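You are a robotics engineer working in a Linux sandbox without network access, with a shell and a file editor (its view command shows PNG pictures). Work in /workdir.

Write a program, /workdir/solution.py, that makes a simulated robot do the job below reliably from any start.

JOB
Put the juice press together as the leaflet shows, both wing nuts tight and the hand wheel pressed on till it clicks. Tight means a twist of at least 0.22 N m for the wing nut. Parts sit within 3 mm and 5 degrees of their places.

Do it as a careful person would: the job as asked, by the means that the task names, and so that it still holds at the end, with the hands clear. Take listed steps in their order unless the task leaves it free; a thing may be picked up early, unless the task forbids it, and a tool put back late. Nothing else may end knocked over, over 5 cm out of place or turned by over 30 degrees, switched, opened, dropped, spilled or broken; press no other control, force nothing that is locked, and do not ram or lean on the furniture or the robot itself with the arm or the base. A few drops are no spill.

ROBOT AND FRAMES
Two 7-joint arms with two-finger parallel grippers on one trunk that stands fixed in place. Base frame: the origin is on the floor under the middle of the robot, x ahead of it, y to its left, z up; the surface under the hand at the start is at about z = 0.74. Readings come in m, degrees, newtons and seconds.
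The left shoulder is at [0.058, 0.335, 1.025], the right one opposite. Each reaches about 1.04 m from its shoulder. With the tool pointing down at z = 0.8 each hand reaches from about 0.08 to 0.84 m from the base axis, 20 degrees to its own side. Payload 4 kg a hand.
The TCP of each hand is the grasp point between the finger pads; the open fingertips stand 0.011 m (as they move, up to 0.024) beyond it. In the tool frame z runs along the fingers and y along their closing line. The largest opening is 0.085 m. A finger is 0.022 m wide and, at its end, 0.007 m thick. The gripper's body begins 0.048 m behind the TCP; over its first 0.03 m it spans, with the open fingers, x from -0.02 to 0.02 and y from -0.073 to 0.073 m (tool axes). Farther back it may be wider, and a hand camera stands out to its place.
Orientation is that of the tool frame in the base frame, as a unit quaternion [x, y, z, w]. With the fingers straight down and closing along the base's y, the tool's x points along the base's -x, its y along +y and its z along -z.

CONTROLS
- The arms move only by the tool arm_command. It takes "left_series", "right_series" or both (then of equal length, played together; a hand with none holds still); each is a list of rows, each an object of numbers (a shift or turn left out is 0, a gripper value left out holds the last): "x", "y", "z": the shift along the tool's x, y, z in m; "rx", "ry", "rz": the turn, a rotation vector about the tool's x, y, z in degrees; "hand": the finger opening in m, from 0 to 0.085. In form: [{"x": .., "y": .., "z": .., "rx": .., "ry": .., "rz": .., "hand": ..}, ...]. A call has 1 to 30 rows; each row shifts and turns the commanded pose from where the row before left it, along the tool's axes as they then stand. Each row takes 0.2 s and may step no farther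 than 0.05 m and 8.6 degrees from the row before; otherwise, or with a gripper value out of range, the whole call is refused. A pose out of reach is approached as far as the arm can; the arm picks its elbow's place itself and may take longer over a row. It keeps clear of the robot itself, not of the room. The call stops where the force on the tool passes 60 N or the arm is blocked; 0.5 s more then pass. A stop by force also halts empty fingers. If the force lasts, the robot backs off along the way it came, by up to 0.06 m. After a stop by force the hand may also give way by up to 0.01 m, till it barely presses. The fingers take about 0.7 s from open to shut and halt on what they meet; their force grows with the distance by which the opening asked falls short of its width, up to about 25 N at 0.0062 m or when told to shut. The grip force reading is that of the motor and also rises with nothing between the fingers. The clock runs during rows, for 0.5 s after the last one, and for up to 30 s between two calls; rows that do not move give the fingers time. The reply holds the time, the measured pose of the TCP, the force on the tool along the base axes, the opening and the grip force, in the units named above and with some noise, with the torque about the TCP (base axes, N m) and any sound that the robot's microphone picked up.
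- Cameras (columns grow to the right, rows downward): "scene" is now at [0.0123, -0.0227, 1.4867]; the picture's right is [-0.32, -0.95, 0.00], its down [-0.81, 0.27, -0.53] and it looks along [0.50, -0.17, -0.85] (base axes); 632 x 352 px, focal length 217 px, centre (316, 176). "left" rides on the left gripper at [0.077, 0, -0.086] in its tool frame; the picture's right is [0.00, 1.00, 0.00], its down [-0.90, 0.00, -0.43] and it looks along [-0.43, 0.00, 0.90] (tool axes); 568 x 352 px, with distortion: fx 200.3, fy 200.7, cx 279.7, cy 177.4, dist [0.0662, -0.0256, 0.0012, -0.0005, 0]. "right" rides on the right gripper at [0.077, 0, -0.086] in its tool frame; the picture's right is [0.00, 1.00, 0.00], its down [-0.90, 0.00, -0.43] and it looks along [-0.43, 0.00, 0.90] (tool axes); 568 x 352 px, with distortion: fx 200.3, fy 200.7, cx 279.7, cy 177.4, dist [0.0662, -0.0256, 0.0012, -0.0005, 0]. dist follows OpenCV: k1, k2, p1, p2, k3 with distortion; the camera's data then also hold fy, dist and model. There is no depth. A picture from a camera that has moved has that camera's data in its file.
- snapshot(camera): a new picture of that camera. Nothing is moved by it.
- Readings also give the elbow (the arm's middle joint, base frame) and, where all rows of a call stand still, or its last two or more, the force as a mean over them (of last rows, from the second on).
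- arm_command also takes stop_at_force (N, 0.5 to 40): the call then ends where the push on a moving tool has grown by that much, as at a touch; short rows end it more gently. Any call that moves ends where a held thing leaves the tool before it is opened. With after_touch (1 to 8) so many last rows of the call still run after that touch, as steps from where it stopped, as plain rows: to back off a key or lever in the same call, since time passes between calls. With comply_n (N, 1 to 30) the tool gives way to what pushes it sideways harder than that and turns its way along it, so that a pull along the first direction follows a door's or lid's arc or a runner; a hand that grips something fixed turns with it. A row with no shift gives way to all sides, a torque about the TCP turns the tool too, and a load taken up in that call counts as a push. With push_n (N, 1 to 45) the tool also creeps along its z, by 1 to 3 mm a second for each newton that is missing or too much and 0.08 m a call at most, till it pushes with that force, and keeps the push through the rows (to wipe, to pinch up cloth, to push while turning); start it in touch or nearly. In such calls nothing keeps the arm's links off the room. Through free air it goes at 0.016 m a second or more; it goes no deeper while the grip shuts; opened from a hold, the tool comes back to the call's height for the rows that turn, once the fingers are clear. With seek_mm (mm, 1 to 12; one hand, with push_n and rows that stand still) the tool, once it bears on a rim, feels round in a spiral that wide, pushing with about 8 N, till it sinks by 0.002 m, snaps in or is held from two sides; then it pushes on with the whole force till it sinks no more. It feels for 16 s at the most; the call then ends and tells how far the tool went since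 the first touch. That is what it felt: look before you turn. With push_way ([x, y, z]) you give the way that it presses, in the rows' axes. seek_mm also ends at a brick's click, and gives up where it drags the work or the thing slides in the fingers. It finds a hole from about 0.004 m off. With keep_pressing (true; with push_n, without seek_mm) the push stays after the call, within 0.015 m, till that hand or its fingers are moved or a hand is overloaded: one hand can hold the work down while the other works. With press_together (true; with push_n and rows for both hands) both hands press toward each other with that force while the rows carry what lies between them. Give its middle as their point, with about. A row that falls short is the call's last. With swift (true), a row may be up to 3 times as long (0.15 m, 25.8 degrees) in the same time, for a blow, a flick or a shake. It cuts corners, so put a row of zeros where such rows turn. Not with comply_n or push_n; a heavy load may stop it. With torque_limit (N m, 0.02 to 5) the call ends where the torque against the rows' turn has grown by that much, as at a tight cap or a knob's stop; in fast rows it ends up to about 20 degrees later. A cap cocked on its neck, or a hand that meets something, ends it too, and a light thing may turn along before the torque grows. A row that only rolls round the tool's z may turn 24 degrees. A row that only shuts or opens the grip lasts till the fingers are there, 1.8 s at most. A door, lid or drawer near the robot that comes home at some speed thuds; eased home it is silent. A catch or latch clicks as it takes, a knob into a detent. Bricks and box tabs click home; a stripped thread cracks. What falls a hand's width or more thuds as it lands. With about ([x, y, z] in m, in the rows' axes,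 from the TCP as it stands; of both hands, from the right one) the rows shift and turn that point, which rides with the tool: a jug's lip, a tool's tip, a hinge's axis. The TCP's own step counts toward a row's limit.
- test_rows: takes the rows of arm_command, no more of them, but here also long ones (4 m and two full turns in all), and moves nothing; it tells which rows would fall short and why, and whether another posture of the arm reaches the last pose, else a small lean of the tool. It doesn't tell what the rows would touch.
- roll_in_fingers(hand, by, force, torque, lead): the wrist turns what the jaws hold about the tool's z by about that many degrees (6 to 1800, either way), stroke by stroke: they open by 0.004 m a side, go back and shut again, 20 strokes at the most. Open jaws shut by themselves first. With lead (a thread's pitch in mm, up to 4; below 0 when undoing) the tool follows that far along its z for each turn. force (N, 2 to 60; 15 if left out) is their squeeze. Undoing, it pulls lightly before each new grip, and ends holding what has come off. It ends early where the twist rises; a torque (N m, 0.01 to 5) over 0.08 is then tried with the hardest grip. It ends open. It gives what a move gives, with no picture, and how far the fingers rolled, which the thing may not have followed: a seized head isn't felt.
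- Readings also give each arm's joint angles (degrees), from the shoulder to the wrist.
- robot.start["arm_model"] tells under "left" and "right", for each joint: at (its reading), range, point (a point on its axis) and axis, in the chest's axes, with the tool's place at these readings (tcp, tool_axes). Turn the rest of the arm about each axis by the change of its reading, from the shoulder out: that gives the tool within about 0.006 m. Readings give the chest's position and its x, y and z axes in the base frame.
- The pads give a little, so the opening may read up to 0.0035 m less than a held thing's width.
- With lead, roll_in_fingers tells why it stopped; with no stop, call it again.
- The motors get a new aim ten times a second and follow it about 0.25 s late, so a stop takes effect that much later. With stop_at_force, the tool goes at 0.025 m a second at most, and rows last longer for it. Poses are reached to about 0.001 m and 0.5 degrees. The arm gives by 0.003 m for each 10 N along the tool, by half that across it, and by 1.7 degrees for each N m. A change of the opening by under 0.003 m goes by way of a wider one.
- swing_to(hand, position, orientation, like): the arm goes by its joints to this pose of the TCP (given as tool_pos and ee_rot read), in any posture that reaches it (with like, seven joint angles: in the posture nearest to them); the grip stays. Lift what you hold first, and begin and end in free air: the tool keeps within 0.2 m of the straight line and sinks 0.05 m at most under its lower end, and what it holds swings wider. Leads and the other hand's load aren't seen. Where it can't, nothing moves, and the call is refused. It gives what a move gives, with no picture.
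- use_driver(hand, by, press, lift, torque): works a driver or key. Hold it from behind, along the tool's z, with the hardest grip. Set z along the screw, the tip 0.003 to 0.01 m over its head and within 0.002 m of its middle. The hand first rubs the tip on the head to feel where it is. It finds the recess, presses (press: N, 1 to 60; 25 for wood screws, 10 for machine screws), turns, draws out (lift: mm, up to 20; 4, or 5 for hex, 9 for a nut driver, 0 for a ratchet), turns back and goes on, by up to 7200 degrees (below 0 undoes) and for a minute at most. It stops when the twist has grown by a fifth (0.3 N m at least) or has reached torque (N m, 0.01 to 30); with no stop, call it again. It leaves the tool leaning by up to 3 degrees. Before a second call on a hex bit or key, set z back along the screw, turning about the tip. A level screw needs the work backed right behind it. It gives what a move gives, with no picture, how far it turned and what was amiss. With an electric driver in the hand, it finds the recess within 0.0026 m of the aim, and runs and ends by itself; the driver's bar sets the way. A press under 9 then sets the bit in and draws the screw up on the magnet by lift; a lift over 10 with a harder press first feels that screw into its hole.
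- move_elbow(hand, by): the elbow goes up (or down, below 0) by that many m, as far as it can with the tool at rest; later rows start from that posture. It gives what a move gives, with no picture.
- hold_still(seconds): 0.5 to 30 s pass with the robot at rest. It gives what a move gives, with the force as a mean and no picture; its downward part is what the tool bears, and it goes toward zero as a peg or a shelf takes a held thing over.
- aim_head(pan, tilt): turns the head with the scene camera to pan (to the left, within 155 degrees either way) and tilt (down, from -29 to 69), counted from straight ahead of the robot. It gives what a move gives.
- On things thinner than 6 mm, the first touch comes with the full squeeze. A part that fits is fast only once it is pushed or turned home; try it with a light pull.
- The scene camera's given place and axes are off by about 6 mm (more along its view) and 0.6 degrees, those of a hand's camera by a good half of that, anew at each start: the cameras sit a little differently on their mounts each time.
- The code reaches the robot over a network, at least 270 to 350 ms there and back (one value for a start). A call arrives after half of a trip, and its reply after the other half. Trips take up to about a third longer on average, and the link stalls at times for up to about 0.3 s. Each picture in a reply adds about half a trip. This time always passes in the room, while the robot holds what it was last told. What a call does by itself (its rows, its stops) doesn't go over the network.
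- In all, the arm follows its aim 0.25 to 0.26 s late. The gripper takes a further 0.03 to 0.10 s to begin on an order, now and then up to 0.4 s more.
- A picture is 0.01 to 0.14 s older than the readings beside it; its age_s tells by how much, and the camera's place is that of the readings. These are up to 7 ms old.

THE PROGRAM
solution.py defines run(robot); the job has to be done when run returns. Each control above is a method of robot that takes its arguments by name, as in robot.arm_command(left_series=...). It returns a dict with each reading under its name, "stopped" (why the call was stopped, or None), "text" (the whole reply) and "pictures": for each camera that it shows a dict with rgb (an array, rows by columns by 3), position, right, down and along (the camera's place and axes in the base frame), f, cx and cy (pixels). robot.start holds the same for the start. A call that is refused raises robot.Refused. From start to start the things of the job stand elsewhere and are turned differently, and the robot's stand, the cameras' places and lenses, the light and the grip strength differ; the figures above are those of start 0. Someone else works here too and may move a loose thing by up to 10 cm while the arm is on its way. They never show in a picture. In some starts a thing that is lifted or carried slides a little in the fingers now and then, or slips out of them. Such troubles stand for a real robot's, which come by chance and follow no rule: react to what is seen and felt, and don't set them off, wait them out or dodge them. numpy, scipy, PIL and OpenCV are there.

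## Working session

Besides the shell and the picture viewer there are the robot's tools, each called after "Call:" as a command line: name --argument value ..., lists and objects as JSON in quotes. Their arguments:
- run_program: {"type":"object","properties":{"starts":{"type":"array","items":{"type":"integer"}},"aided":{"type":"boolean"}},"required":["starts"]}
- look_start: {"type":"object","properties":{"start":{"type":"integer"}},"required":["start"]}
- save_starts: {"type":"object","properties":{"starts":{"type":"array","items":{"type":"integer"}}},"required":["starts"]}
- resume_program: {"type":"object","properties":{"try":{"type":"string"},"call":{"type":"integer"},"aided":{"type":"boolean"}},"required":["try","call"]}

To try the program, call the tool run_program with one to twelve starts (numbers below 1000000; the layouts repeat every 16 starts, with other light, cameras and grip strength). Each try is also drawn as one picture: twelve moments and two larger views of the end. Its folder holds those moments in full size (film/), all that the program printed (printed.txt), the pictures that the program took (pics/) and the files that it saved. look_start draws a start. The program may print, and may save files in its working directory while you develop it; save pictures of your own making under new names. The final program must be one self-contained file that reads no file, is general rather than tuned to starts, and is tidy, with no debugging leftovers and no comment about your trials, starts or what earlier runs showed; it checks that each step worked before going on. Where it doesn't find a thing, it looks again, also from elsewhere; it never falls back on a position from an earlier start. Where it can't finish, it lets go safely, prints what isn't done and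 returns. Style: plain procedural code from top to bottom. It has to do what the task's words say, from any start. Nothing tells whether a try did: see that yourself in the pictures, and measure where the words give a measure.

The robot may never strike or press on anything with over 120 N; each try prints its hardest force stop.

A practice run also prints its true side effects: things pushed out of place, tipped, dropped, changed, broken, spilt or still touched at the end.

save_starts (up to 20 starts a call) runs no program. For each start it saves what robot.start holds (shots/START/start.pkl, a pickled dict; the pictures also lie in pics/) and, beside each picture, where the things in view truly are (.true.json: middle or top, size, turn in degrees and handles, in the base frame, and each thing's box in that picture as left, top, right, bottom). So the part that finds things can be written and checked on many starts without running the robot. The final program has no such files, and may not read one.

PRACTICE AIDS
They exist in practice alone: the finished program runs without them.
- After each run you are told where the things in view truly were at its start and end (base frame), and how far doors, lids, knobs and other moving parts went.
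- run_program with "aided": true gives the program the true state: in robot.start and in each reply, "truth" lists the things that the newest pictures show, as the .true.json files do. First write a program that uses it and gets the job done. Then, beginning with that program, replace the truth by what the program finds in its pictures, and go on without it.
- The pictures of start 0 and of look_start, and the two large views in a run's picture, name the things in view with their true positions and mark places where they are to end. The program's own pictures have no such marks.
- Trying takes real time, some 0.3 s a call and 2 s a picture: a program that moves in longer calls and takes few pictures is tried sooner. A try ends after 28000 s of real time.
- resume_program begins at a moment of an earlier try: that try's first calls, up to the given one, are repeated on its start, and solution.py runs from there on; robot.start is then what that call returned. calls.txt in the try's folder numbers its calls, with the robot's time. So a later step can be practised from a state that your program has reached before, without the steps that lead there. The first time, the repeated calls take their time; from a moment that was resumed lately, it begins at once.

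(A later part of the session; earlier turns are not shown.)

```bash
cd /workdir; cat src/40_plan.py src/50_look.py
```

```text
# ---------------------------------------------------------------- planning

def grip_of(span, opening, pinch, deep, step=15, yaw=0, off=(0, 0)):
    """A way to hold a thing. The fingers, opened this far, close on a span at the pinch height, this far off the
    thing's middle, and reach deep below it. They close at the yaw to the thing's y, or whole steps further round."""
    return Record(span=span, opening=opening, pinch=pinch, deep=deep, step=step, yaw=yaw, off=off)


GRIPS = {
    'drain plate': [grip_of(0.0216, 0.042, 0.019, 0.010)],
    'strainer': [grip_of(0.014, 0.032, 0.028, 0.006)],
    'stave': [grip_of(0.010, 0.022, 0.087, 0.012, 180), grip_of(0.024, 0.0325, 0.091, 0.010, 180, yaw=90)],
    'hoop': [grip_of(0.022, 0.038, 0.009, 0.007, off=(0, y)) for y in (-0.0625, 0.0625)],
    'press head': [grip_of(0.026, 0.045, 0.078, 0.010, 180)],
    'wing nut': [grip_of(0.0185, 0.032, 0.006, 0.0045, 180)] + [
        grip_of(0.004, 0.016, 0.012, 0.007, 180, off=(x, 0)) for x in (-0.0235, 0.0235)],
    'hand wheel': [grip_of(0.0516, 0.066, 0.018, 0.009, 60)],
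}
FALLEN_GRIPS = dict(GRIPS, **{
    'strainer': [grip_of(0.030, 0.046, 0.017, 0.009)],
    'stave': [grip_of(span, span + 0.011, pinch, 0.009, 180, yaw) for span, yaw in ((0.010, 0), (0.024, 90))
              for pinch in (0.085, 0.07, 0.05)],
    'wing nut': [grip_of(0.0185, 0.032, 0.006, 0.006, 180), grip_of(0.040, 0.054, 0.014, 0.009, 180, yaw=90)],
    'hand wheel': [grip_of(0.0503, 0.066, 0.02, 0.009)],
    'press head': [*GRIPS['press head'], grip_of(0.013, 0.035, 0.045, 0.009, 180, yaw=90)],
})
LEANS = (0, -8, 8, -16, 16, -24, 24, -32, 32)
TRUNK = np.array([0, 0, 1, 0, 0, 0, 0.15, 2.0])
CRUISE, LOW = 0.845, 0.745


def fingertip(opening):
    """How far the fingertips stand beyond the TCP."""
    return np.sqrt(0.057 ** 2 - (opening / 2 - 0.005) ** 2) - 0.0325


def lowest_finger(opening, lean):
    """The height of the fingertips' lowest corner over the TCP."""
    return -direction(np.abs(lean)) @ [fingertip(opening), 0.011]


def hand_balls(opening):
    """Balls (x, y, z, radius) in the tool's frame that cover the hand."""
    tip, half = fingertip(opening), opening / 2
    finger = [(x, half + 0.0035, tip - back, 0.0035) for x in (-0.0075, 0, 0.0075) for back in (0.0035, 0.018, 0.033)]
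    finger += [(0, half + 0.016, tip - 0.051, 0.014)] + [(0, 0.043 + 0.12 * opening, z, 0.02) for z in (-0.06, -0.08)]
    side = finger + [(-0.047, 0.008, -0.095, 0.017), (0.05, 0.02, -0.165, 0.036)]
    body = [(0, 0, z, 0.042) for z in np.arange(-0.09, -0.32, -0.036)] + [(0.082, 0, -0.097, 0.03), (-0.042, 0, -0.13, 0.022)]
    return np.vstack([side, np.multiply(side, [1, -1, 1, 1]), body])


def load_balls(kind, place, pose):
    """Points all over a thing, in the frame of the tool that holds it."""
    return np.insert((hull_of(kind, place) - pose[:3]) @ axes(pose), 3, 0, 1)


def others_than(thing):
    return [other for other in now.things if other is not thing]


def obstacles(without=None):
    return np.vstack([pillars(others_than(without)), TRUNK])


def spread(poses, balls, rows):
    """Level gap between each ball at each pose and each pillar, and the height of the balls' middles."""
    poses = np.atleast_2d(poses)
    middles = poses[:, None, :3] + np.einsum('nij,bj->nbi', axes(poses), balls[:, :3])
    return beside(middles, rows), middles[..., 2]


def clearance(poses, balls, rows):
    """The least room that the balls have at each pose. Fingertips and loads may be down on the table."""
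    level, height = spread(poses, balls, rows)
    over = height[..., None] - rows[:, 7]
    room = (np.hypot(np.maximum(level, 0), np.maximum(over, 0)) + np.minimum(np.maximum(level, over), 0)).min(-1)
    return (np.where(balls[:, 3] > 0.01, np.minimum(room, height - TABLE), room) - balls[:, 3]).min(-1)


def raised(poses, balls, rows, margin, floor=TABLE):
    """The poses, lifted where needed so that the balls keep a margin over the pillars and the floor."""
    level, height = spread(poses, balls, rows)
    tops = np.maximum(np.where(level < balls[:, 3, None] + margin, rows[:, 7], 0).max(-1), floor)
    lift = np.maximum((tops + balls[:, 3] + margin - height).max(-1), 0)
    return poses + np.outer(lift, [0, 0, 1, 0, 0]).reshape(np.shape(poses))


def routes(hand, start, goal, balls, rows, floor):
    """Paths that rise where they must, cross over the obstacles and the floor and sink again, all within reach."""
    least = min(0, spare_reach(hand, start)[0]) - 0.002
    for detour in [(0, 0)] + [size * direction(angle) for size in (0.06, 0.14) for angle in range(0, 360, 45)]:
        via = (start + goal) / 2 + [*detour, 0, 0, 0]
        path = np.vstack([start, line(start, via), line(via, goal)])
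        need = raised(path * [1, 1, 0, 1, 1], balls, rows, 0.018, floor)[:, 2]
        need = np.maximum(need, np.maximum(np.r_[need[1:], 0], np.r_[0, need[:-1]]))
        need = np.minimum(np.maximum.accumulate(need), np.maximum.accumulate(need[::-1])[::-1])
        path[:, 2] = np.maximum(path[:, 2] if floor > LOW else min(start[2], goal[2]), need)
        corners = np.vstack([start, path, goal])
        path = np.vstack([line(*pair, 0.045) for pair in zip(corners, corners[1:]) if abs(pair[1] - pair[0]).max() > 1e-6] or [goal])
        if spare_reach(hand, path).min() > least:
            yield path


def route(hand, start, goal, balls, rows):
    """A path for the hand, well above the table if it can reach that; None if there is none."""
    return next(chain.from_iterable(routes(hand, start, goal, balls, rows, floor) for floor in (CRUISE, LOW)), None)


def low_route(hand, start, goal, balls, rows):
    """The path on which a load stays lowest, so that it would not fall far; None if there is none."""
    def height_by_length(path):
        return np.linalg.norm(np.diff(path[:, :3], axis=0), axis=1) @ (path[1:, 2] - TABLE)

    return min(routes(hand, start, goal, balls, rows, LOW), key=height_by_length, default=None)


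def holds(hand, place, grip, lean, step):
    """The poses in which a hand holds a thing at this place."""
    poses = np.zeros((360 // step, 5))
    poses[:, 3], poses[:, 4] = place[2] + grip.yaw + np.arange(0, 360, step), lean
    upright, sideways = direction(abs(lean))
    past_pinch = (grip.deep - 0.011 * sideways) / upright
    pinched = place[[0, 1, 3]] + grip.pinch * UP + axes(poses * [1, 1, 1, 1, 0]) @ [*grip.off, 0]
    poses[:, :3] = pinched - axes(poses)[..., 2] * (fingertip(grip.span) - past_pinch)
    return unwound(hand, poses)


def awkwardness(hand, poses, grip, rows):
    """What each pose costs in room, reach and turn of the wrist; infinite where it can't be had."""
    spare = np.minimum(spare_reach(hand, poses), spare_reach(hand, poses + [0, 0, 0.05, 0, 0]))
    room = np.full(len(poses), -1.0)
    if spare.max() > 0:
        room[spare > 0] = clearance(poses[spare > 0], hand_balls(grip.opening), rows)
    roll = poses[:, 3] - bearing(shoulder_to_wrist(hand, poses)) - 180
    cost = 4 * ramp(room, 0.012, 0) ** 2 + 2 * ramp(spare, 0.04, 0) ** 2 + (roll / 180) ** 2 + (poses[:, 4] / 20) ** 2
    cost += sum(3 * (abs(poses - failed) < [0.01, 0.01, 0.01, 20, 6]).all(1) for failed in now.failed)
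    return np.where(room > 0.001, cost, np.inf)


def easiest(hand, place, grip, lean, step, rows):
    """The two easiest holds, with their costs."""
    poses = holds(hand, place, grip, lean, step)
    costs = awkwardness(hand, poses, grip, rows)
    return [(costs[index], poses[index]) for index in costs.argsort()[:2] if costs[index] < np.inf]


def direct(things, target):
    """The easiest way to take one of these like things straight to the target, or None.
    A nut that is to be screwed on has to be held by its boss, with the tool along its axis."""
    kind = things[0].kind
    screwed = kind == 'wing nut' and target[3] > TABLE
    any_yaw = kind in ('wing nut', 'hand wheel')
    around = [obstacles(thing) for thing in things]
    ways = []
    for hand, grip, lean in product(HANDS, GRIPS[kind][:1 if screwed else None], (0,) if screwed else LEANS):
        puts = easiest(hand, target, grip, lean, 15 if any_yaw else grip.step, around[0])
        for thing, rows in zip(things, around) if puts else ():
            for (pick_cost, pick), (put_cost, put) in product(easiest(hand, thing.place, grip, lean, grip.step, rows), puts):
                ways.append(Record(cost=pick_cost + put_cost + grip.yaw / 90, thing=thing, hand=hand, grip=grip,
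                                   pick=pick, put=put, lean=lean, target=target, rows=rows))
    for way in sorted(ways, key=lambda way: way.cost)[:40]:
        way.load = load_balls(kind, way.thing.place, way.pick)
        if route(way.hand, way.pick, way.put, np.vstack([hand_balls(way.grip.opening), way.load]), way.rows) is not None:
            return way
    return None


def slot_places():
    return [standing(placed(slot, now.rack.place), now.rack.place[2], TABLE + 0.012) for slot in SLOTS]


def free_points(rows, near):
    """Points of the table with room round them; the nearest first."""
    points = [point for point in ground((0.5, -0.1), (0.25, 0.65), 0.05, TABLE).reshape(-1, 3)
              if cv2.pointPolygonTest(now.table, tuple(point[:2]), True) > 0.09 and beside(point, rows).min() > 0.06]
    return sorted(points, key=lambda point: np.linalg.norm(point[:2] - near[:2]))


def resting_places(thing):
    """Free places where a thing can be set down on its way; the nearest first."""
    if thing.kind == 'stave':
        return [place for place in sorted(slot_places(), key=lambda place: np.linalg.norm(place[:2] - thing.place[:2]))
                if all(np.linalg.norm(other.place[:2] - place[:2]) > 0.015 for other in now.things if other.kind == 'stave')]
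    rows = obstacles(thing)
    places = [standing(point, thing.place[2], TABLE) for point in free_points(rows, thing.place)]
    return [place for place in places if beside(hull_of(thing.kind, place), rows).min() > 0.03]


def resting_pose(way, start):
    """The easiest pose that puts the held thing on a free part of the table, or None."""
    balls = np.vstack([hand_balls(way.grip.opening), way.load])
    poses = np.array([[*point, yaw, way.lean] for point in free_points(way.rows, start)[:40] for yaw in range(0, 360, 30)])
    if not len(poses):
        return None
    poses[:, :2] -= (axes(poses) @ way.load[:, :3].mean(0))[:, :2]
    poses[:, 2] -= min((way.load[:, :3] @ axes(poses[0])[2]).min(), lowest_finger(way.grip.span, way.lean) - 0.002)
    poses = unwound(way.hand, poses)
    costs = awkwardness(way.hand, poses, way.grip, way.rows) + 4 * np.linalg.norm(poses[:, :2] - start[:2], axis=1)
    for index in costs.argsort()[:min(12, np.isfinite(costs).sum())]:
        if (clearance(poses[index], way.load, way.rows)[0] > 0.02
                and route(way.hand, start, poses[index], balls, way.rows) is not None):
            return poses[index]
    return None


def fallen_holds(thing, grip, rows):
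    """Poses that hold a fallen thing with the fingertips off the floor, each with the turn that would set it upright."""
    frame, middle = attitude(thing.place), middle_of(thing.kind, thing.place)
    for end, spin in product((1, -1) if thing.kind == 'stave' else (1,), range(0, 360, grip.step)):
        closing, axis = frame[:, :2] @ direction(spin + grip.yaw + 90), end * frame[:, 2]
        if abs(closing[2]) < (0.5 if grip.step == 180 else 0.135):
            yaw = bearing(closing) - 90
            pinched = middle + axis * (grip.pinch - top_of(thing.kind) / 2) + frame[:, :2] @ placed(grip.off, (0, 0, spin))
            poses = np.array([[*pinched, yaw, lean] for lean in range(-60, 40, 15)])
            poses[:, :3] -= axes(poses)[..., 2] * (fingertip(grip.span) - grip.deep)
            fingers = np.vstack([balls[balls[:, 3] < 0.01] for balls in (hand_balls(grip.span), hand_balls(grip.opening))])
            floor = np.vstack([rows[rows[:, 7] < pinched[2] - 0.003], TRUNK])
            yield raised(poses, fingers, floor, 0.0025), np.degrees(np.arctan2(axis[:2] @ direction(yaw), axis[2]))


def off_the_table(way):
    """Whether the hand, at the way's lean, stays clear of the table when its load stands on it."""
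    balls, up = hand_balls(way.grip.opening), axes([0, 0, 0, 0, way.lean])[2]
    return (balls[:, :3] @ up - balls[:, 3])[balls[:, 3] > 0.01].min() > (way.load[:, :3] @ up).min() + 0.003


def righting(thing):
    """The easiest way to set a fallen thing on the table: upright, or as nearly so as a hand can turn it at once."""
    rows, ways = obstacles(thing), []
    for hand, grip in product(HANDS, FALLEN_GRIPS[thing.kind]):
        for poses, tip in fallen_holds(thing, grip, rows):
            poses = unwound(hand, poses)
            costs = awkwardness(hand, poses, grip, rows) + 40 * abs(grip.pinch - 0.07)
            for cost, pose in zip(costs[costs < np.inf], poses[costs < np.inf]):
                load = load_balls(thing.kind, thing.place, pose)
                for lean in (pose[4] + tip, pose[4], *(() if thing.kind == 'stave' else (-60, -45, -30, 30, 45))):
                    tilt = abs(wrap(pose[4] + tip - lean))
                    ways.append(Record(cost=cost + (lean / 30) ** 2 + min((tilt / 10) ** 2, 15 + tilt / 5), thing=thing, hand=hand,
                                       grip=grip, pick=pose, lean=lean, target=None, rows=rows, load=load))
    ways = [way for way in sorted(ways, key=lambda way: way.cost) if -100 < way.lean < 65 and off_the_table(way)]
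    return next((way for way in ways[:30] if resting_pose(way, way.pick) is not None), None)


def pushing(thing):
    """The best way to push a thing that lies on the table into the open with the shut fingers, or None."""
    rows, points, middle = obstacles(thing), hull_of(thing.kind, thing.place), middle_of(thing.kind, thing.place)
    tall = rows[rows[:, 7] > TABLE + 0.07]

    def tightness(step):
        return (np.mean(ramp(room_round(points + step, rows), 0.012, -0.004))
                + 0.3 * ramp(beside(middle + step, tall).min(), 0.1, 0.03))

    grip, ways = grip_of(0, 0, 0, 0), []
    for size, angle in product((0.025, 0.05), range(0, 360, 20)):
        ahead = np.r_[direction(angle), 0]
        step = size * ahead
        if (tightness(step / 3) > tightness(0) + 0.03 or tightness(step) > tightness(0) - 0.03
                or cv2.pointPolygonTest(now.table, tuple((middle + step)[:2]), True) < 0.06):
            continue
        in_line = points[abs((points - middle) @ np.cross(UP, ahead)) < 0.016]
        spot = middle + (((in_line - middle) @ ahead).min() - 0.018) * ahead
        poses = np.array([[*spot, yaw, lean] for yaw in range(0, 360, 15) for lean in (0, -15, 15, -30, 30, -45)])
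        poses[:, :3] -= axes(poses)[..., 2] * fingertip(0)
        poses[:, 2] = TABLE + 0.003 - lowest_finger(0, poses[:, 4])
        step += 0.008 * ahead
        for hand in HANDS:
            poses = unwound(hand, poses)
            costs = awkwardness(hand, poses, grip, obstacles())
            costs += sum(awkwardness(hand, poses + [*part * step, 0, 0], grip, rows) for part in (0.5, 1)) / 2
            ways.append(Record(cost=costs.min() + 30 * tightness(step), thing=thing, hand=hand, grip=grip,
                               pick=poses[costs.argmin()], step=step, target=None, rows=rows))
    return min((way for way in ways if way.cost < np.inf), key=lambda way: way.cost, default=None)


def unblocking(fallen, target):
    """A way to take off a stave that keeps the hand from a fallen one: on to the target, or back to the rack."""
    def distance(place):
        return np.linalg.norm(place[:2] - middle_of('stave', fallen.place)[:2])

    everything = now.things
    close_by = [thing for thing in others_than(fallen) if thing.kind == 'stave' and distance(thing.place) < 0.12]
    now.things = [thing for thing in everything if all(thing is not stave for stave in close_by)]
    helps = righting(fallen)
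    now.things = everything
    if helps:
        balls = hand_balls(helps.grip.opening)
        target_free = room_round(hull_of('stave', target), pillars([fallen])).min() > 0.004
        for stave in sorted(close_by, key=lambda stave: clearance(helps.pick, balls, pillars([stave]))[0]):
            aside = [place for place in resting_places(stave) if distance(place) > 0.12]
            for place in [target] if target_free and not stave.step else aside[:8]:
                way = not tip_of(stave.place) and direct([stave], place)
                if way:
                    return way
    return None


def by_stages(things, target):
    """The easiest next move towards the target: straight there, or else to a place from where it is easier."""
    best = direct(things, target)
    bar = best.cost - 1.5 if best else np.inf
    for thing in things if bar > 1.5 else ():
        for place in resting_places(thing)[:25]:
            first = direct([thing], place)
            if first and first.cost < bar:
                stand, thing.place = thing.place, place
                onward = direct([thing], target)
                thing.place = stand
                if onward and onward.cost < bar:
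                    best, bar = first, max(first.cost, onward.cost) - 0.5
    return best


def plan(things, target):
    """The next move with one of these like things; one that has gone astray comes first."""
    things = [thing for thing in things if tip_of(thing.place)] or [thing for thing in things if thing.just_seen] or things
    first = things[0]
    way = (not tip_of(first.place) and by_stages(things, target) or righting(first)
           or first.kind == 'stave' and unblocking(first, target) or pushing(first))
    if not way:
        raise Trouble(f'no hand can get at the {first.kind}')
    return way


# ---------------------------------------------------------------- going about and looking

SURVEY = {'right': [(0.36, -0.45), (0.58, -0.42), (0.56, -0.14), (0.36, -0.14)],
          'left': [(0.36, 0.42), (0.58, 0.36), (0.56, 0.1), (0.36, 0.1)]}
WHOLE_TABLE = (0.58, -0.1), (0.42, 0.8)
SURE = {'hoop': 0.35, 'press head': 0.3, 'drain plate': 0.25, 'hand wheel': 0.4, 'wing nut': 0.25, 'strainer': 0.55}


def lifted(pose, height):
    return pose + [0, 0, height, 0, 0]


def travel(hand, pose, opening, way):
    balls = np.vstack([hand_balls(way.grip.opening), way.load] if way else [hand_balls(opening), hand_balls(width(hand))])
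    path = (low_route if way else route)(hand, pose_of(hand), unwound(hand, pose), balls, obstacles(way and way.thing))
    arrived = path is not None and follow(hand, path, opening)
    if way and not holding(way):
        raise Lost
    return arrived


def wound_up(hand):
    """Whether the shoulder has turned far away from the elbow-up posture."""
    return abs(now.reply[hand + '_joint angles'][0] - posture(hand, pose_of(hand))[0][0, 0]) > 55


def go(hand, pose, opening, way=None):
    """Take a hand over everything to a pose, with the other one out of the way; tells whether it got there.
    With a way, it carries its thing. An arm that winds itself up is set right by its joints."""
    if now.out not in (None, hand) and not go(now.out, PARK[now.out], OPEN):
        raise Trouble(f'the {now.out} hand does not get out of the way')
    now.out = hand
    if travel(hand, pose, opening, way) and (way or not wound_up(hand)):
        return True
    if not travel(hand, PARK[hand], opening, way):
        shift(hand, max(1.15 - pose_of(hand)[2], 0) * UP)
    if pose_of(hand)[2] > 1.05:
        swing(hand, PARK[hand])
    return travel(hand, pose, opening, way)


def view(hand, point, roll, lean, height):
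    """A picture of a point, from as near to the wanted pose as the hand can reach."""
    outward = bearing(point[:2] - SHOULDER[hand][:2])
    pose = np.array([0, 0, height, outward + 180 + roll, lean])
    camera, sight = axes(pose) @ CAMERA_PLACE, axes(pose) @ [-0.28, 0, 0.96]
    pose[:2] = (point - camera - sight * (point[2] - height - camera[2]) / sight[2])[:2]
    poses = unwound(hand, pose - np.outer(np.arange(0, 0.5, 0.01), [*direction(outward), 0, 0, 0]))
    poses = raised(poses, hand_balls(OPEN), obstacles(), 0.03)
    within = poses[(spare_reach(hand, poses) > 0.008) & (poses[:, 0] > 0.2)]
    if len(within):
        go(hand, within[0], OPEN)
    return look(hand)


def survey():
    """Pictures of the whole table from high up."""
    pictures = []
    for hand in HANDS:
        for x, y in SURVEY[hand]:
            go(hand, np.array([x, y, 1.13, 180, -22]), OPEN)
            pictures.append(look(hand))
    return pictures


def rack_views():
    point = np.r_[now.rack.place[:2], TABLE + 0.05]
    return [view('left', point, roll, lean, 1.0) for roll, lean in ((-70, 0), (0, -20), (80, 0))]


def add_thing(kind, place):
    now.things.append(Record(kind=kind, place=place, step=None, just_seen=False))
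    return now.things[-1]


def find_fixture(kind, pictures):
    for least in (0.4, 0.3):
        found = [spot for some in (pictures, usable(pictures, kind)) for spot in spots(kind, some, now.things, *WHOLE_TABLE, TABLE)]
        score, place = max(found, key=lambda spot: spot[0], default=(0, None))
        if score > least:
            return add_thing(kind, place)
        pictures += survey()
    raise Trouble(f'the {kind} is not to be seen')


def take_stock():
    """Find the fixed things, set the cameras right by them, and find the loose parts."""
    for hand in HANDS:
        swing(hand, PARK[hand])
    pictures = survey()
    now.table = find_table(pictures)
    now.base = find_fixture('base', pictures)
    find_fixture('leaflet', pictures)
    now.rack = find_fixture('rack', pictures)
    base, rack = (np.r_[thing.place[:2], TABLE + 0.05] for thing in (now.base, now.rack))
    pictures += rack_views()
    for roll, lean in ((140, 0), (70, 0), (0, -25), (-70, 0), (-140, 0)):
        pictures.append(view('left', base, roll, lean, 1.0))
    for point, roll, lean in ((base, -140, 0), (base, -70, -20), (base, 0, 0), (base, 70, -20), (base, 140, 0), (rack, 70, 0),
                              (rack, 0, -25)):
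        pictures.append(view('right', point, roll, lean, 1.0))
    calibrate(pictures, [(now.base, SHAPES['base']), (now.rack, rack_with(SLOTS))])
    if agreement(pictures, SHAPES['base'], now.base.place) < 0.6:
        raise Trouble('the base is not seen clearly enough')
    for place in slot_places():
        add_thing('stave', place)
    for kind in ('hoop', 'press head', 'drain plate', 'hand wheel', 'wing nut', 'wing nut', 'strainer'):
        score, place = find(kind, pictures, now.things, *WHOLE_TABLE)
        if score < SURE[kind]:
            score, place = find(kind, survey(), now.things, *WHOLE_TABLE)
        if place is None:
            raise Trouble(f'the {kind} is not to be seen')
        thing = add_thing(kind, place)
        if score < SURE[kind]:
            look_for(thing, middle_of(kind, place), [])


def still_there(hand, thing):
    """Look at a part from close by and correct its place."""
    score, place = find(thing.kind, [look(hand)], others_than(thing), thing.place[:2], 0.012)
    if score < 0.25 or np.linalg.norm(place[:2] - thing.place[:2]) > 0.02:
        return False
    thing.place = place
    return True


def check_rack():
    """The rack stands loose: see where it is now, and with it the staves in it."""
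    standing_in = {index: thing for index, slot in enumerate(slot_places()) for thing in now.things
                   if np.array_equal(thing.place, slot)}
    if standing_in:
        pictures = rack_views()
        shape = rack_with([SLOTS[index] for index in standing_in])
        known = [thing for thing in others_than(now.rack) if thing.kind != 'stave']
        starts = [now.rack.place] + [spot for _, spot in spots('rack', pictures, known, now.rack.place[:2], 0.11, TABLE)[:2]]
        for start in starts:
            start[2] = now.rack.place[2] + wrap(start[2] - now.rack.place[2], 180)
        place = max((fit(pictures, shape, start, (8, 5, 3, 2)) for start in starts), key=lambda place: agreement(pictures, shape, place))
        if agreement(pictures, shape, place) > agreement(pictures, shape, now.rack.place) + 0.05:
            now.rack.place = place
            for index, thing in standing_in.items():
                thing.place = slot_places()[index]


def look_for(thing, point, likely):
    """Find a part again, however it lies: round this point first, then on the whole table, and last from all sides."""
    kind, others = thing.kind, others_than(thing)
    if kind == 'stave':
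        check_rack()
        likely = likely + resting_places(thing)
    likely = likely + [thing.place]
    best, surveyed = (0, None), False
    for _ in range(5):
        hand = min(HANDS, key=lambda hand: dazzled(hand, kind) + abs(point[1] - SHOULDER[hand][1] - 0.02))
        pictures = [view(hand, point, roll, 18, 0.91) for roll in (-135, -45, 45, 135)]
        score, place = find_fallen(kind, pictures, others, point[:2], 0.25, likely)
        close = score > 0.3 and np.linalg.norm((middle_of(kind, place) - point)[:2]) < 0.05
        if close and score > best[0]:
            best = score, place
        if close or score < 0.3:
            if surveyed or best[0] > 0.6:
                break
            score, place = find_fallen(kind, pictures + survey(), others, *WHOLE_TABLE, likely)
            surveyed = True
            if place is None:
                break
        point = middle_of(kind, place)
    if best[1] is None:
        raise Trouble(f'the {kind} is not to be seen')
    thing.place = best[1] if tip_of(best[1]) > 3 else standing(best[1], *best[1][2:4])
    thing.just_seen = True
```

```bash
cd /workdir; cat src/60_work.py
```

```text
# ---------------------------------------------------------------- picking up and setting down

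DEPTH = {'drain plate': 0.014, 'strainer': 0.016, 'stave': 0.014, 'hoop': 0.013, 'press head': 0.031, 'wing nut': 0.003,
         'hand wheel': 0.011}
PITCH = 0.00125


def where(hand, point):
    """Where a point is that rides with the tool."""
    position, frame = measured(hand)
    return position + frame @ point


def centre(hand, point, goal, tolerance):
    """Bring a point of the tool to the goal, which the arm hits only roughly each time; False if it touches."""
    for _ in range(4):
        error = goal - where(hand, point)
        if np.linalg.norm(error[:2]) < tolerance and abs(error[2]) < 0.002:
            break
        if shift(hand, error, stop_at_force=5):
            return False
    return True


def lower(hand, point, goal, depth, beyond, tolerance, force):
    """Centre a point of the tool this far over the goal, then let it down till it is beyond it or touches.
    Tells how far above the goal it ends."""
    if centre(hand, point, goal + depth * UP, tolerance):
        error = goal - where(hand, point)
        shift(hand, error * [0.5, 0.5, 1] - beyond * UP, stop_at_force=force)
    return where(hand, point)[2] - goal[2]


def holding(way):
    return abs(width(way.hand) - way.grip.span + 0.0005) < 0.0033


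def overlap(way, pose):
    """How far the fingertips reach below the top of the thing that they hold in this pose."""
    return (way.load[:, :3] @ axes(pose)[2]).max() - lowest_finger(way.grip.span, pose[4])


def let_go(way):
    """Open the fingers and draw them off the thing."""
    set_fingers(way.hand, max(way.grip.opening, width(way.hand) + 0.007))
    shift(way.hand, (overlap(way, pose_of(way.hand)) + 0.012) * UP)


def slide_out(way, margin):
    """Draw a thing sideways from under what hangs over it."""
    steps = (np.arange(0, 0.07, 0.003)[:, None, None] * direction(np.arange(0, 360, 15))).reshape(-1, 2)
    poses = lifted(way.pick, 0.004) + np.pad(steps, ((0, 0), (0, 3)))
    rows = way.rows[beside(way.pick[:2], way.rows).argsort()[:30]]
    free = np.minimum(clearance(poses, way.load, rows) - margin, clearance(poses, hand_balls(way.grip.span), rows)) > 0
    if free.argmax():
        shift(way.hand, 0.0015 * UP)
        shift(way.hand, np.r_[steps[free.argmax()], 0], stop_at_force=12)


def reach_down(way, depth):
    """Bring the fingers from above to the pick, or a little beside it if one of them meets an edge; tells whether
    they got there."""
    hand = way.hand
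    if follow(hand, line(pose_of(hand), lifted(way.pick, depth)), stop_at_force=5):
        for aside in (0, 0.003, -0.003):
            if lower(hand, np.zeros(3), way.pick[:3] + aside * axes(way.pick)[:, 1], depth, 0, 0.001, 4) < 0.004:
                if now.reply['stopped']:
                    shift(hand, 0.001 * UP)
                return True
            shift(hand, 0.006 * UP)
    shift(hand, 0.03 * UP)
    now.failed.append(way.pick)
    return False


def pick_up(way):
    """Grip a thing and lift it a little; tells whether the hand has it."""
    hand, thing, grip = way.hand, way.thing, way.grip
    depth = overlap(way, way.pick) + 0.006
    upright_on_table = thing.place[3] == TABLE and not tip_of(thing.place)
    check = upright_on_table and thing.kind != 'stave' and way.target is not None
    just_seen, thing.just_seen = thing.just_seen, False
    opening = OPEN if check else grip.opening
    if not go(hand, raised(lifted(way.pick, 0.06 if check else depth), hand_balls(opening), way.rows, 0.012), opening):
        now.failed.append(way.pick)
        return False
    if check:
        if not still_there(hand, thing) and not just_seen:
            return False
        way.pick = min(holds(hand, thing.place, grip, way.pick[4], grip.step), key=lambda pose: abs(pose[3] - way.pick[3]))
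        set_fingers(hand, grip.opening)
    if not reach_down(way, depth):
        return False
    set_fingers(hand, 0)
    position, frame = measured(hand)
    way.point = (thing.place[[0, 1, 3]] - position) @ frame
    way.point[1] = -grip.off[1]
    if not holding(way):
        now.failed.append(way.pick)
        let_go(way)
        return False
    if hull_of(thing.kind, thing.place)[:, 2].min() < TABLE + 0.004:
        slide_out(way, 0.004 if upright_on_table else 0)
    shift(hand, 0.02 * UP)
    if not holding(way):
        raise Lost
    return True


def carry_over(way, pose, height):
    """Carry the thing to at least this height over a pose; tells whether it got there."""
    return go(way.hand, raised(lifted(pose, height), np.vstack([hand_balls(way.grip.span), way.load]), way.rows, 0.012), 0, way)


def put_aside(way):
    """Set what the hand holds on a free part of the table and let go; tells about where it then is."""
    hand = way.hand
    way.grip = Record(**dict(vars(way.grip), span=width(hand), opening=min(max(way.grip.opening, width(hand) + 0.01), OPEN)))
    pose = resting_pose(way, pose_of(hand))
    if pose is not None and carry_over(way, pose, 0.025):
        lower(hand, np.zeros(3), pose[:3], 0.02, 0.012, 0.003, 3)
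    else:
        shift(hand, -0.3 * UP, stop_at_force=3)
    point = where(hand, way.load[:, :3].mean(0))
    let_go(way)
    return point


def push(way):
    """Put the shut fingers down beside a thing and push it along; tells about where it then is."""
    hand = way.hand
    now.failed.append(way.pick)
    if go(hand, raised(lifted(way.pick, 0.02), hand_balls(0), obstacles(), 0.012), 0):
        if follow(hand, line(pose_of(hand), way.pick), stop_at_force=4):
            shift(hand, way.step, stop_at_force=6)
            shift(hand, -0.15 * way.step)
        shift(hand, 0.03 * UP)
    return middle_of(way.thing.kind, way.thing.place) + way.step


# ---------------------------------------------------------------- fitting the parts

def set_down(way, force):
    """Carry the thing over its target and let it down till it bears; tells how far above the target that is."""
    depth = DEPTH[way.thing.kind] + 0.006
    if not carry_over(way, way.put, depth + 0.012):
        raise Lost
    gap = lower(way.hand, way.point, way.target[[0, 1, 3]], depth, 0.006, 0.0007, force)
    if not holding(way):
        raise Lost
    return gap


def feel_in(way, force, seek):
    """Feel round for the way in; tells how far above the target the thing then is."""
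    play(way.hand, [{'x': 0}] * 3, push_n=force, seek_mm=seek)
    return where(way.hand, way.point)[2] - way.target[3]


def seat(way, seek):
    if set_down(way, 10) > 0.003:
        if feel_in(way, 8, seek) > 0.008:
            return False
        shift(way.hand, (way.target[[0, 1, 3]] - where(way.hand, way.point)) * [0.7, 0.7, 0], stop_at_force=6)
    return True


def press_on(way, seek):
    """Push the hand wheel onto the spindle till it clicks."""
    set_down(way, 10)
    if 'snap' not in now.reply['text']:
        feel_in(way, 25, seek)
    return 'snap' in now.reply['text'] and 'pop' not in now.reply['text']


def fast(hand):
    """Try with a light pull whether the held thing is fixed."""
    before = measured(hand)[0][2]
    return bool(play(hand, [{'z': -0.0015}] * 6, stop_at_force=8)) and measured(hand)[0][2] < before + 0.005


def tighten(hand):
    """Turn on in small steps: the fingers slide round the boss till they meet the wings, then the twist rises."""
    for _ in range(10):
        play(hand, [{'rz': 3.5}] * 2)
        if now.reply[hand + '_wrist_torque'][2] > 0.6:
            return True
    return False


def screw_on(way, seek):
    """Start a wing nut on its stud and run it down, half a turn to a grip, till it is tight."""
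    hand = way.hand
    last_yaw = bearing(way.put[:2] - SHOULDER[hand][:2]) + 90
    way.put[3] = last_yaw + 240
    if set_down(way, 4) > 0.0015 and seek > 3:
        feel_in(way, 6, 3)
    for _ in range(4):
        play(hand, [{'rz': 15}] * 4, push_n=4, torque_limit=0.2)
    if not fast(hand):
        return False
    pose = np.r_[way.target[:2], pose_of(hand)[2] + 0.002, 0, 0]
    for _ in range(22):
        pose[3] = pose_of(hand)[3] + 180
        play(hand, [{'hand': 0.052}] + [{'rz': -22.5}] * 8)
        follow(hand, [pose])
        set_fingers(hand, 0)
        if width(hand) < 0.002:
            raise Lost
        count = round((pose[3] - last_yaw) / 18)
        pose[2] -= PITCH * count / 20
        if play(hand, [{'rz': 18, 'z': PITCH / 20}] * count, torque_limit=0.15) and tighten(hand):
            return True
    raise Trouble('the wing nut does not get tight')


def move_part(way, finish):
    """Take a thing along a way; None if it ends at the way's target, else the point round which to look for it."""
    try:
        if not pick_up(way):
            return middle_of(way.thing.kind, way.thing.place)
        if way.target is not None and any(finish(way, seek) for seek in (3, 6)):
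            let_go(way)
            return None
    except Lost:
        pass
    try:
        if width(way.hand) > 0.002:
            return put_aside(way)
    except Lost:
        pass
    return np.r_[pose_of(way.hand)[:2], TABLE + 0.02]


def loose_parts(kind):
    return [thing for thing in now.things if thing.kind == kind and not thing.step]


def bring(kind, target, finish):
    """Take a loose thing of this kind to a target, whatever happens to it on the way, and give that thing."""
    now.failed = []
    for _ in range(14):
        way = plan(loose_parts(kind), target)
        thing = way.thing
        thing.step = None
        point = move_part(way, finish if way.target is target else seat) if way.grip.span else push(way)
        if point is not None:
            look_for(thing, point, [target])
            continue
        thing.place = way.target.copy()
        if kind == 'wing nut':
            thing.place[2] = pose_of(way.hand)[3]
        if way.target is target:
            return thing
    raise Trouble(f'the {kind} could not be brought to its place')


def clear_base():
    """Set the head further off if its bar hangs over the base."""
    for head in loose_parts('press head'):
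        hull = hull_of(head.kind, head.place)
        if beside(hull[hull[:, 2] > TABLE + 0.05], pillars([now.base])).min() < 0.004:
            ways = [way for way in (direct([head], place) for place in resting_places(head)[:30]) if way]
            if not ways:
                raise Trouble('the press head is in the way, with no room for it elsewhere')
            rooms = [beside(hull_of(head.kind, way.target), way.rows).min() for way in ways]
            bring(head.kind, ways[np.argmin([way.cost + ramp(room, 0.08, 0.03) for way, room in zip(ways, rooms)])].target, seat)


def step_of(kind, x, y, yaw, height, finish=seat):
    """A step of the leaflet: a kind of part, its place in the base's frame, and how it is fitted."""
    return Record(kind=kind, point=(x, y), yaw=yaw, height=height, finish=finish)


STEPS = [step_of('drain plate', 0, 0, 0, 0.028),
         step_of('strainer', -SOCKET, 0, 0, 0.022),
         *(step_of('stave', *POCKET * direction(angle), angle + 90, 0.028)
           for angle in (-90, 90, -60, -120, -30, -150, 0, 180, 30, 150, 60, 120)),
         step_of('hoop', 0, 0, 0, 0.115),
         step_of('press head', 0, 0, 90, 0.100),
         *(step_of('wing nut', 0, side, 0, 0.192, screw_on) for side in (-POST, POST)),
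         step_of('hand wheel', 0, 0, 0, 0.205, press_on)]


def steps_due():
    return [step for step in STEPS if all(thing.step is not step for thing in now.things)]


def fit_part(step):
    target = standing(placed(step.point, now.base.place), now.base.place[2] + step.yaw, TABLE + step.height)
    bring(step.kind, target, step.finish).step = step


def withdraw():
    """Let down and release what the hand may still hold, and take the hand away."""
    hand = now.out
    if hand and now.reply[hand + '_finger_force'] > 10 and width(hand) > 0.002:
        shift(hand, -0.3 * UP, stop_at_force=3)
        set_fingers(hand, min(width(hand) + 0.012, OPEN))
    if hand:
        go(hand, PARK[hand], OPEN)


def run(robot):
    now.robot, now.reply, now.things, now.out, now.failed = robot, robot.start, [], None, []
    now.aim, now.doubt, now.grey = {}, {}, {}
    now.mount = {hand: np.zeros(8) for hand in HANDS}
    try:
        take_stock()
        clear_base()
        for _ in range(2 * len(STEPS)):
            if steps_due():
                fit_part(steps_due()[0])
    except (Trouble, robot.Refused) as trouble:
        print(f'Stopped: {trouble}.')
    try:
        withdraw()
    except (Trouble, robot.Refused) as trouble:
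        print(f'The hand is not quite clear: {trouble}.')
    missing = ', '.join(step.kind for step in steps_due())
    print(f'Not fitted: {missing}.' if missing else 'The press is put together.')
```

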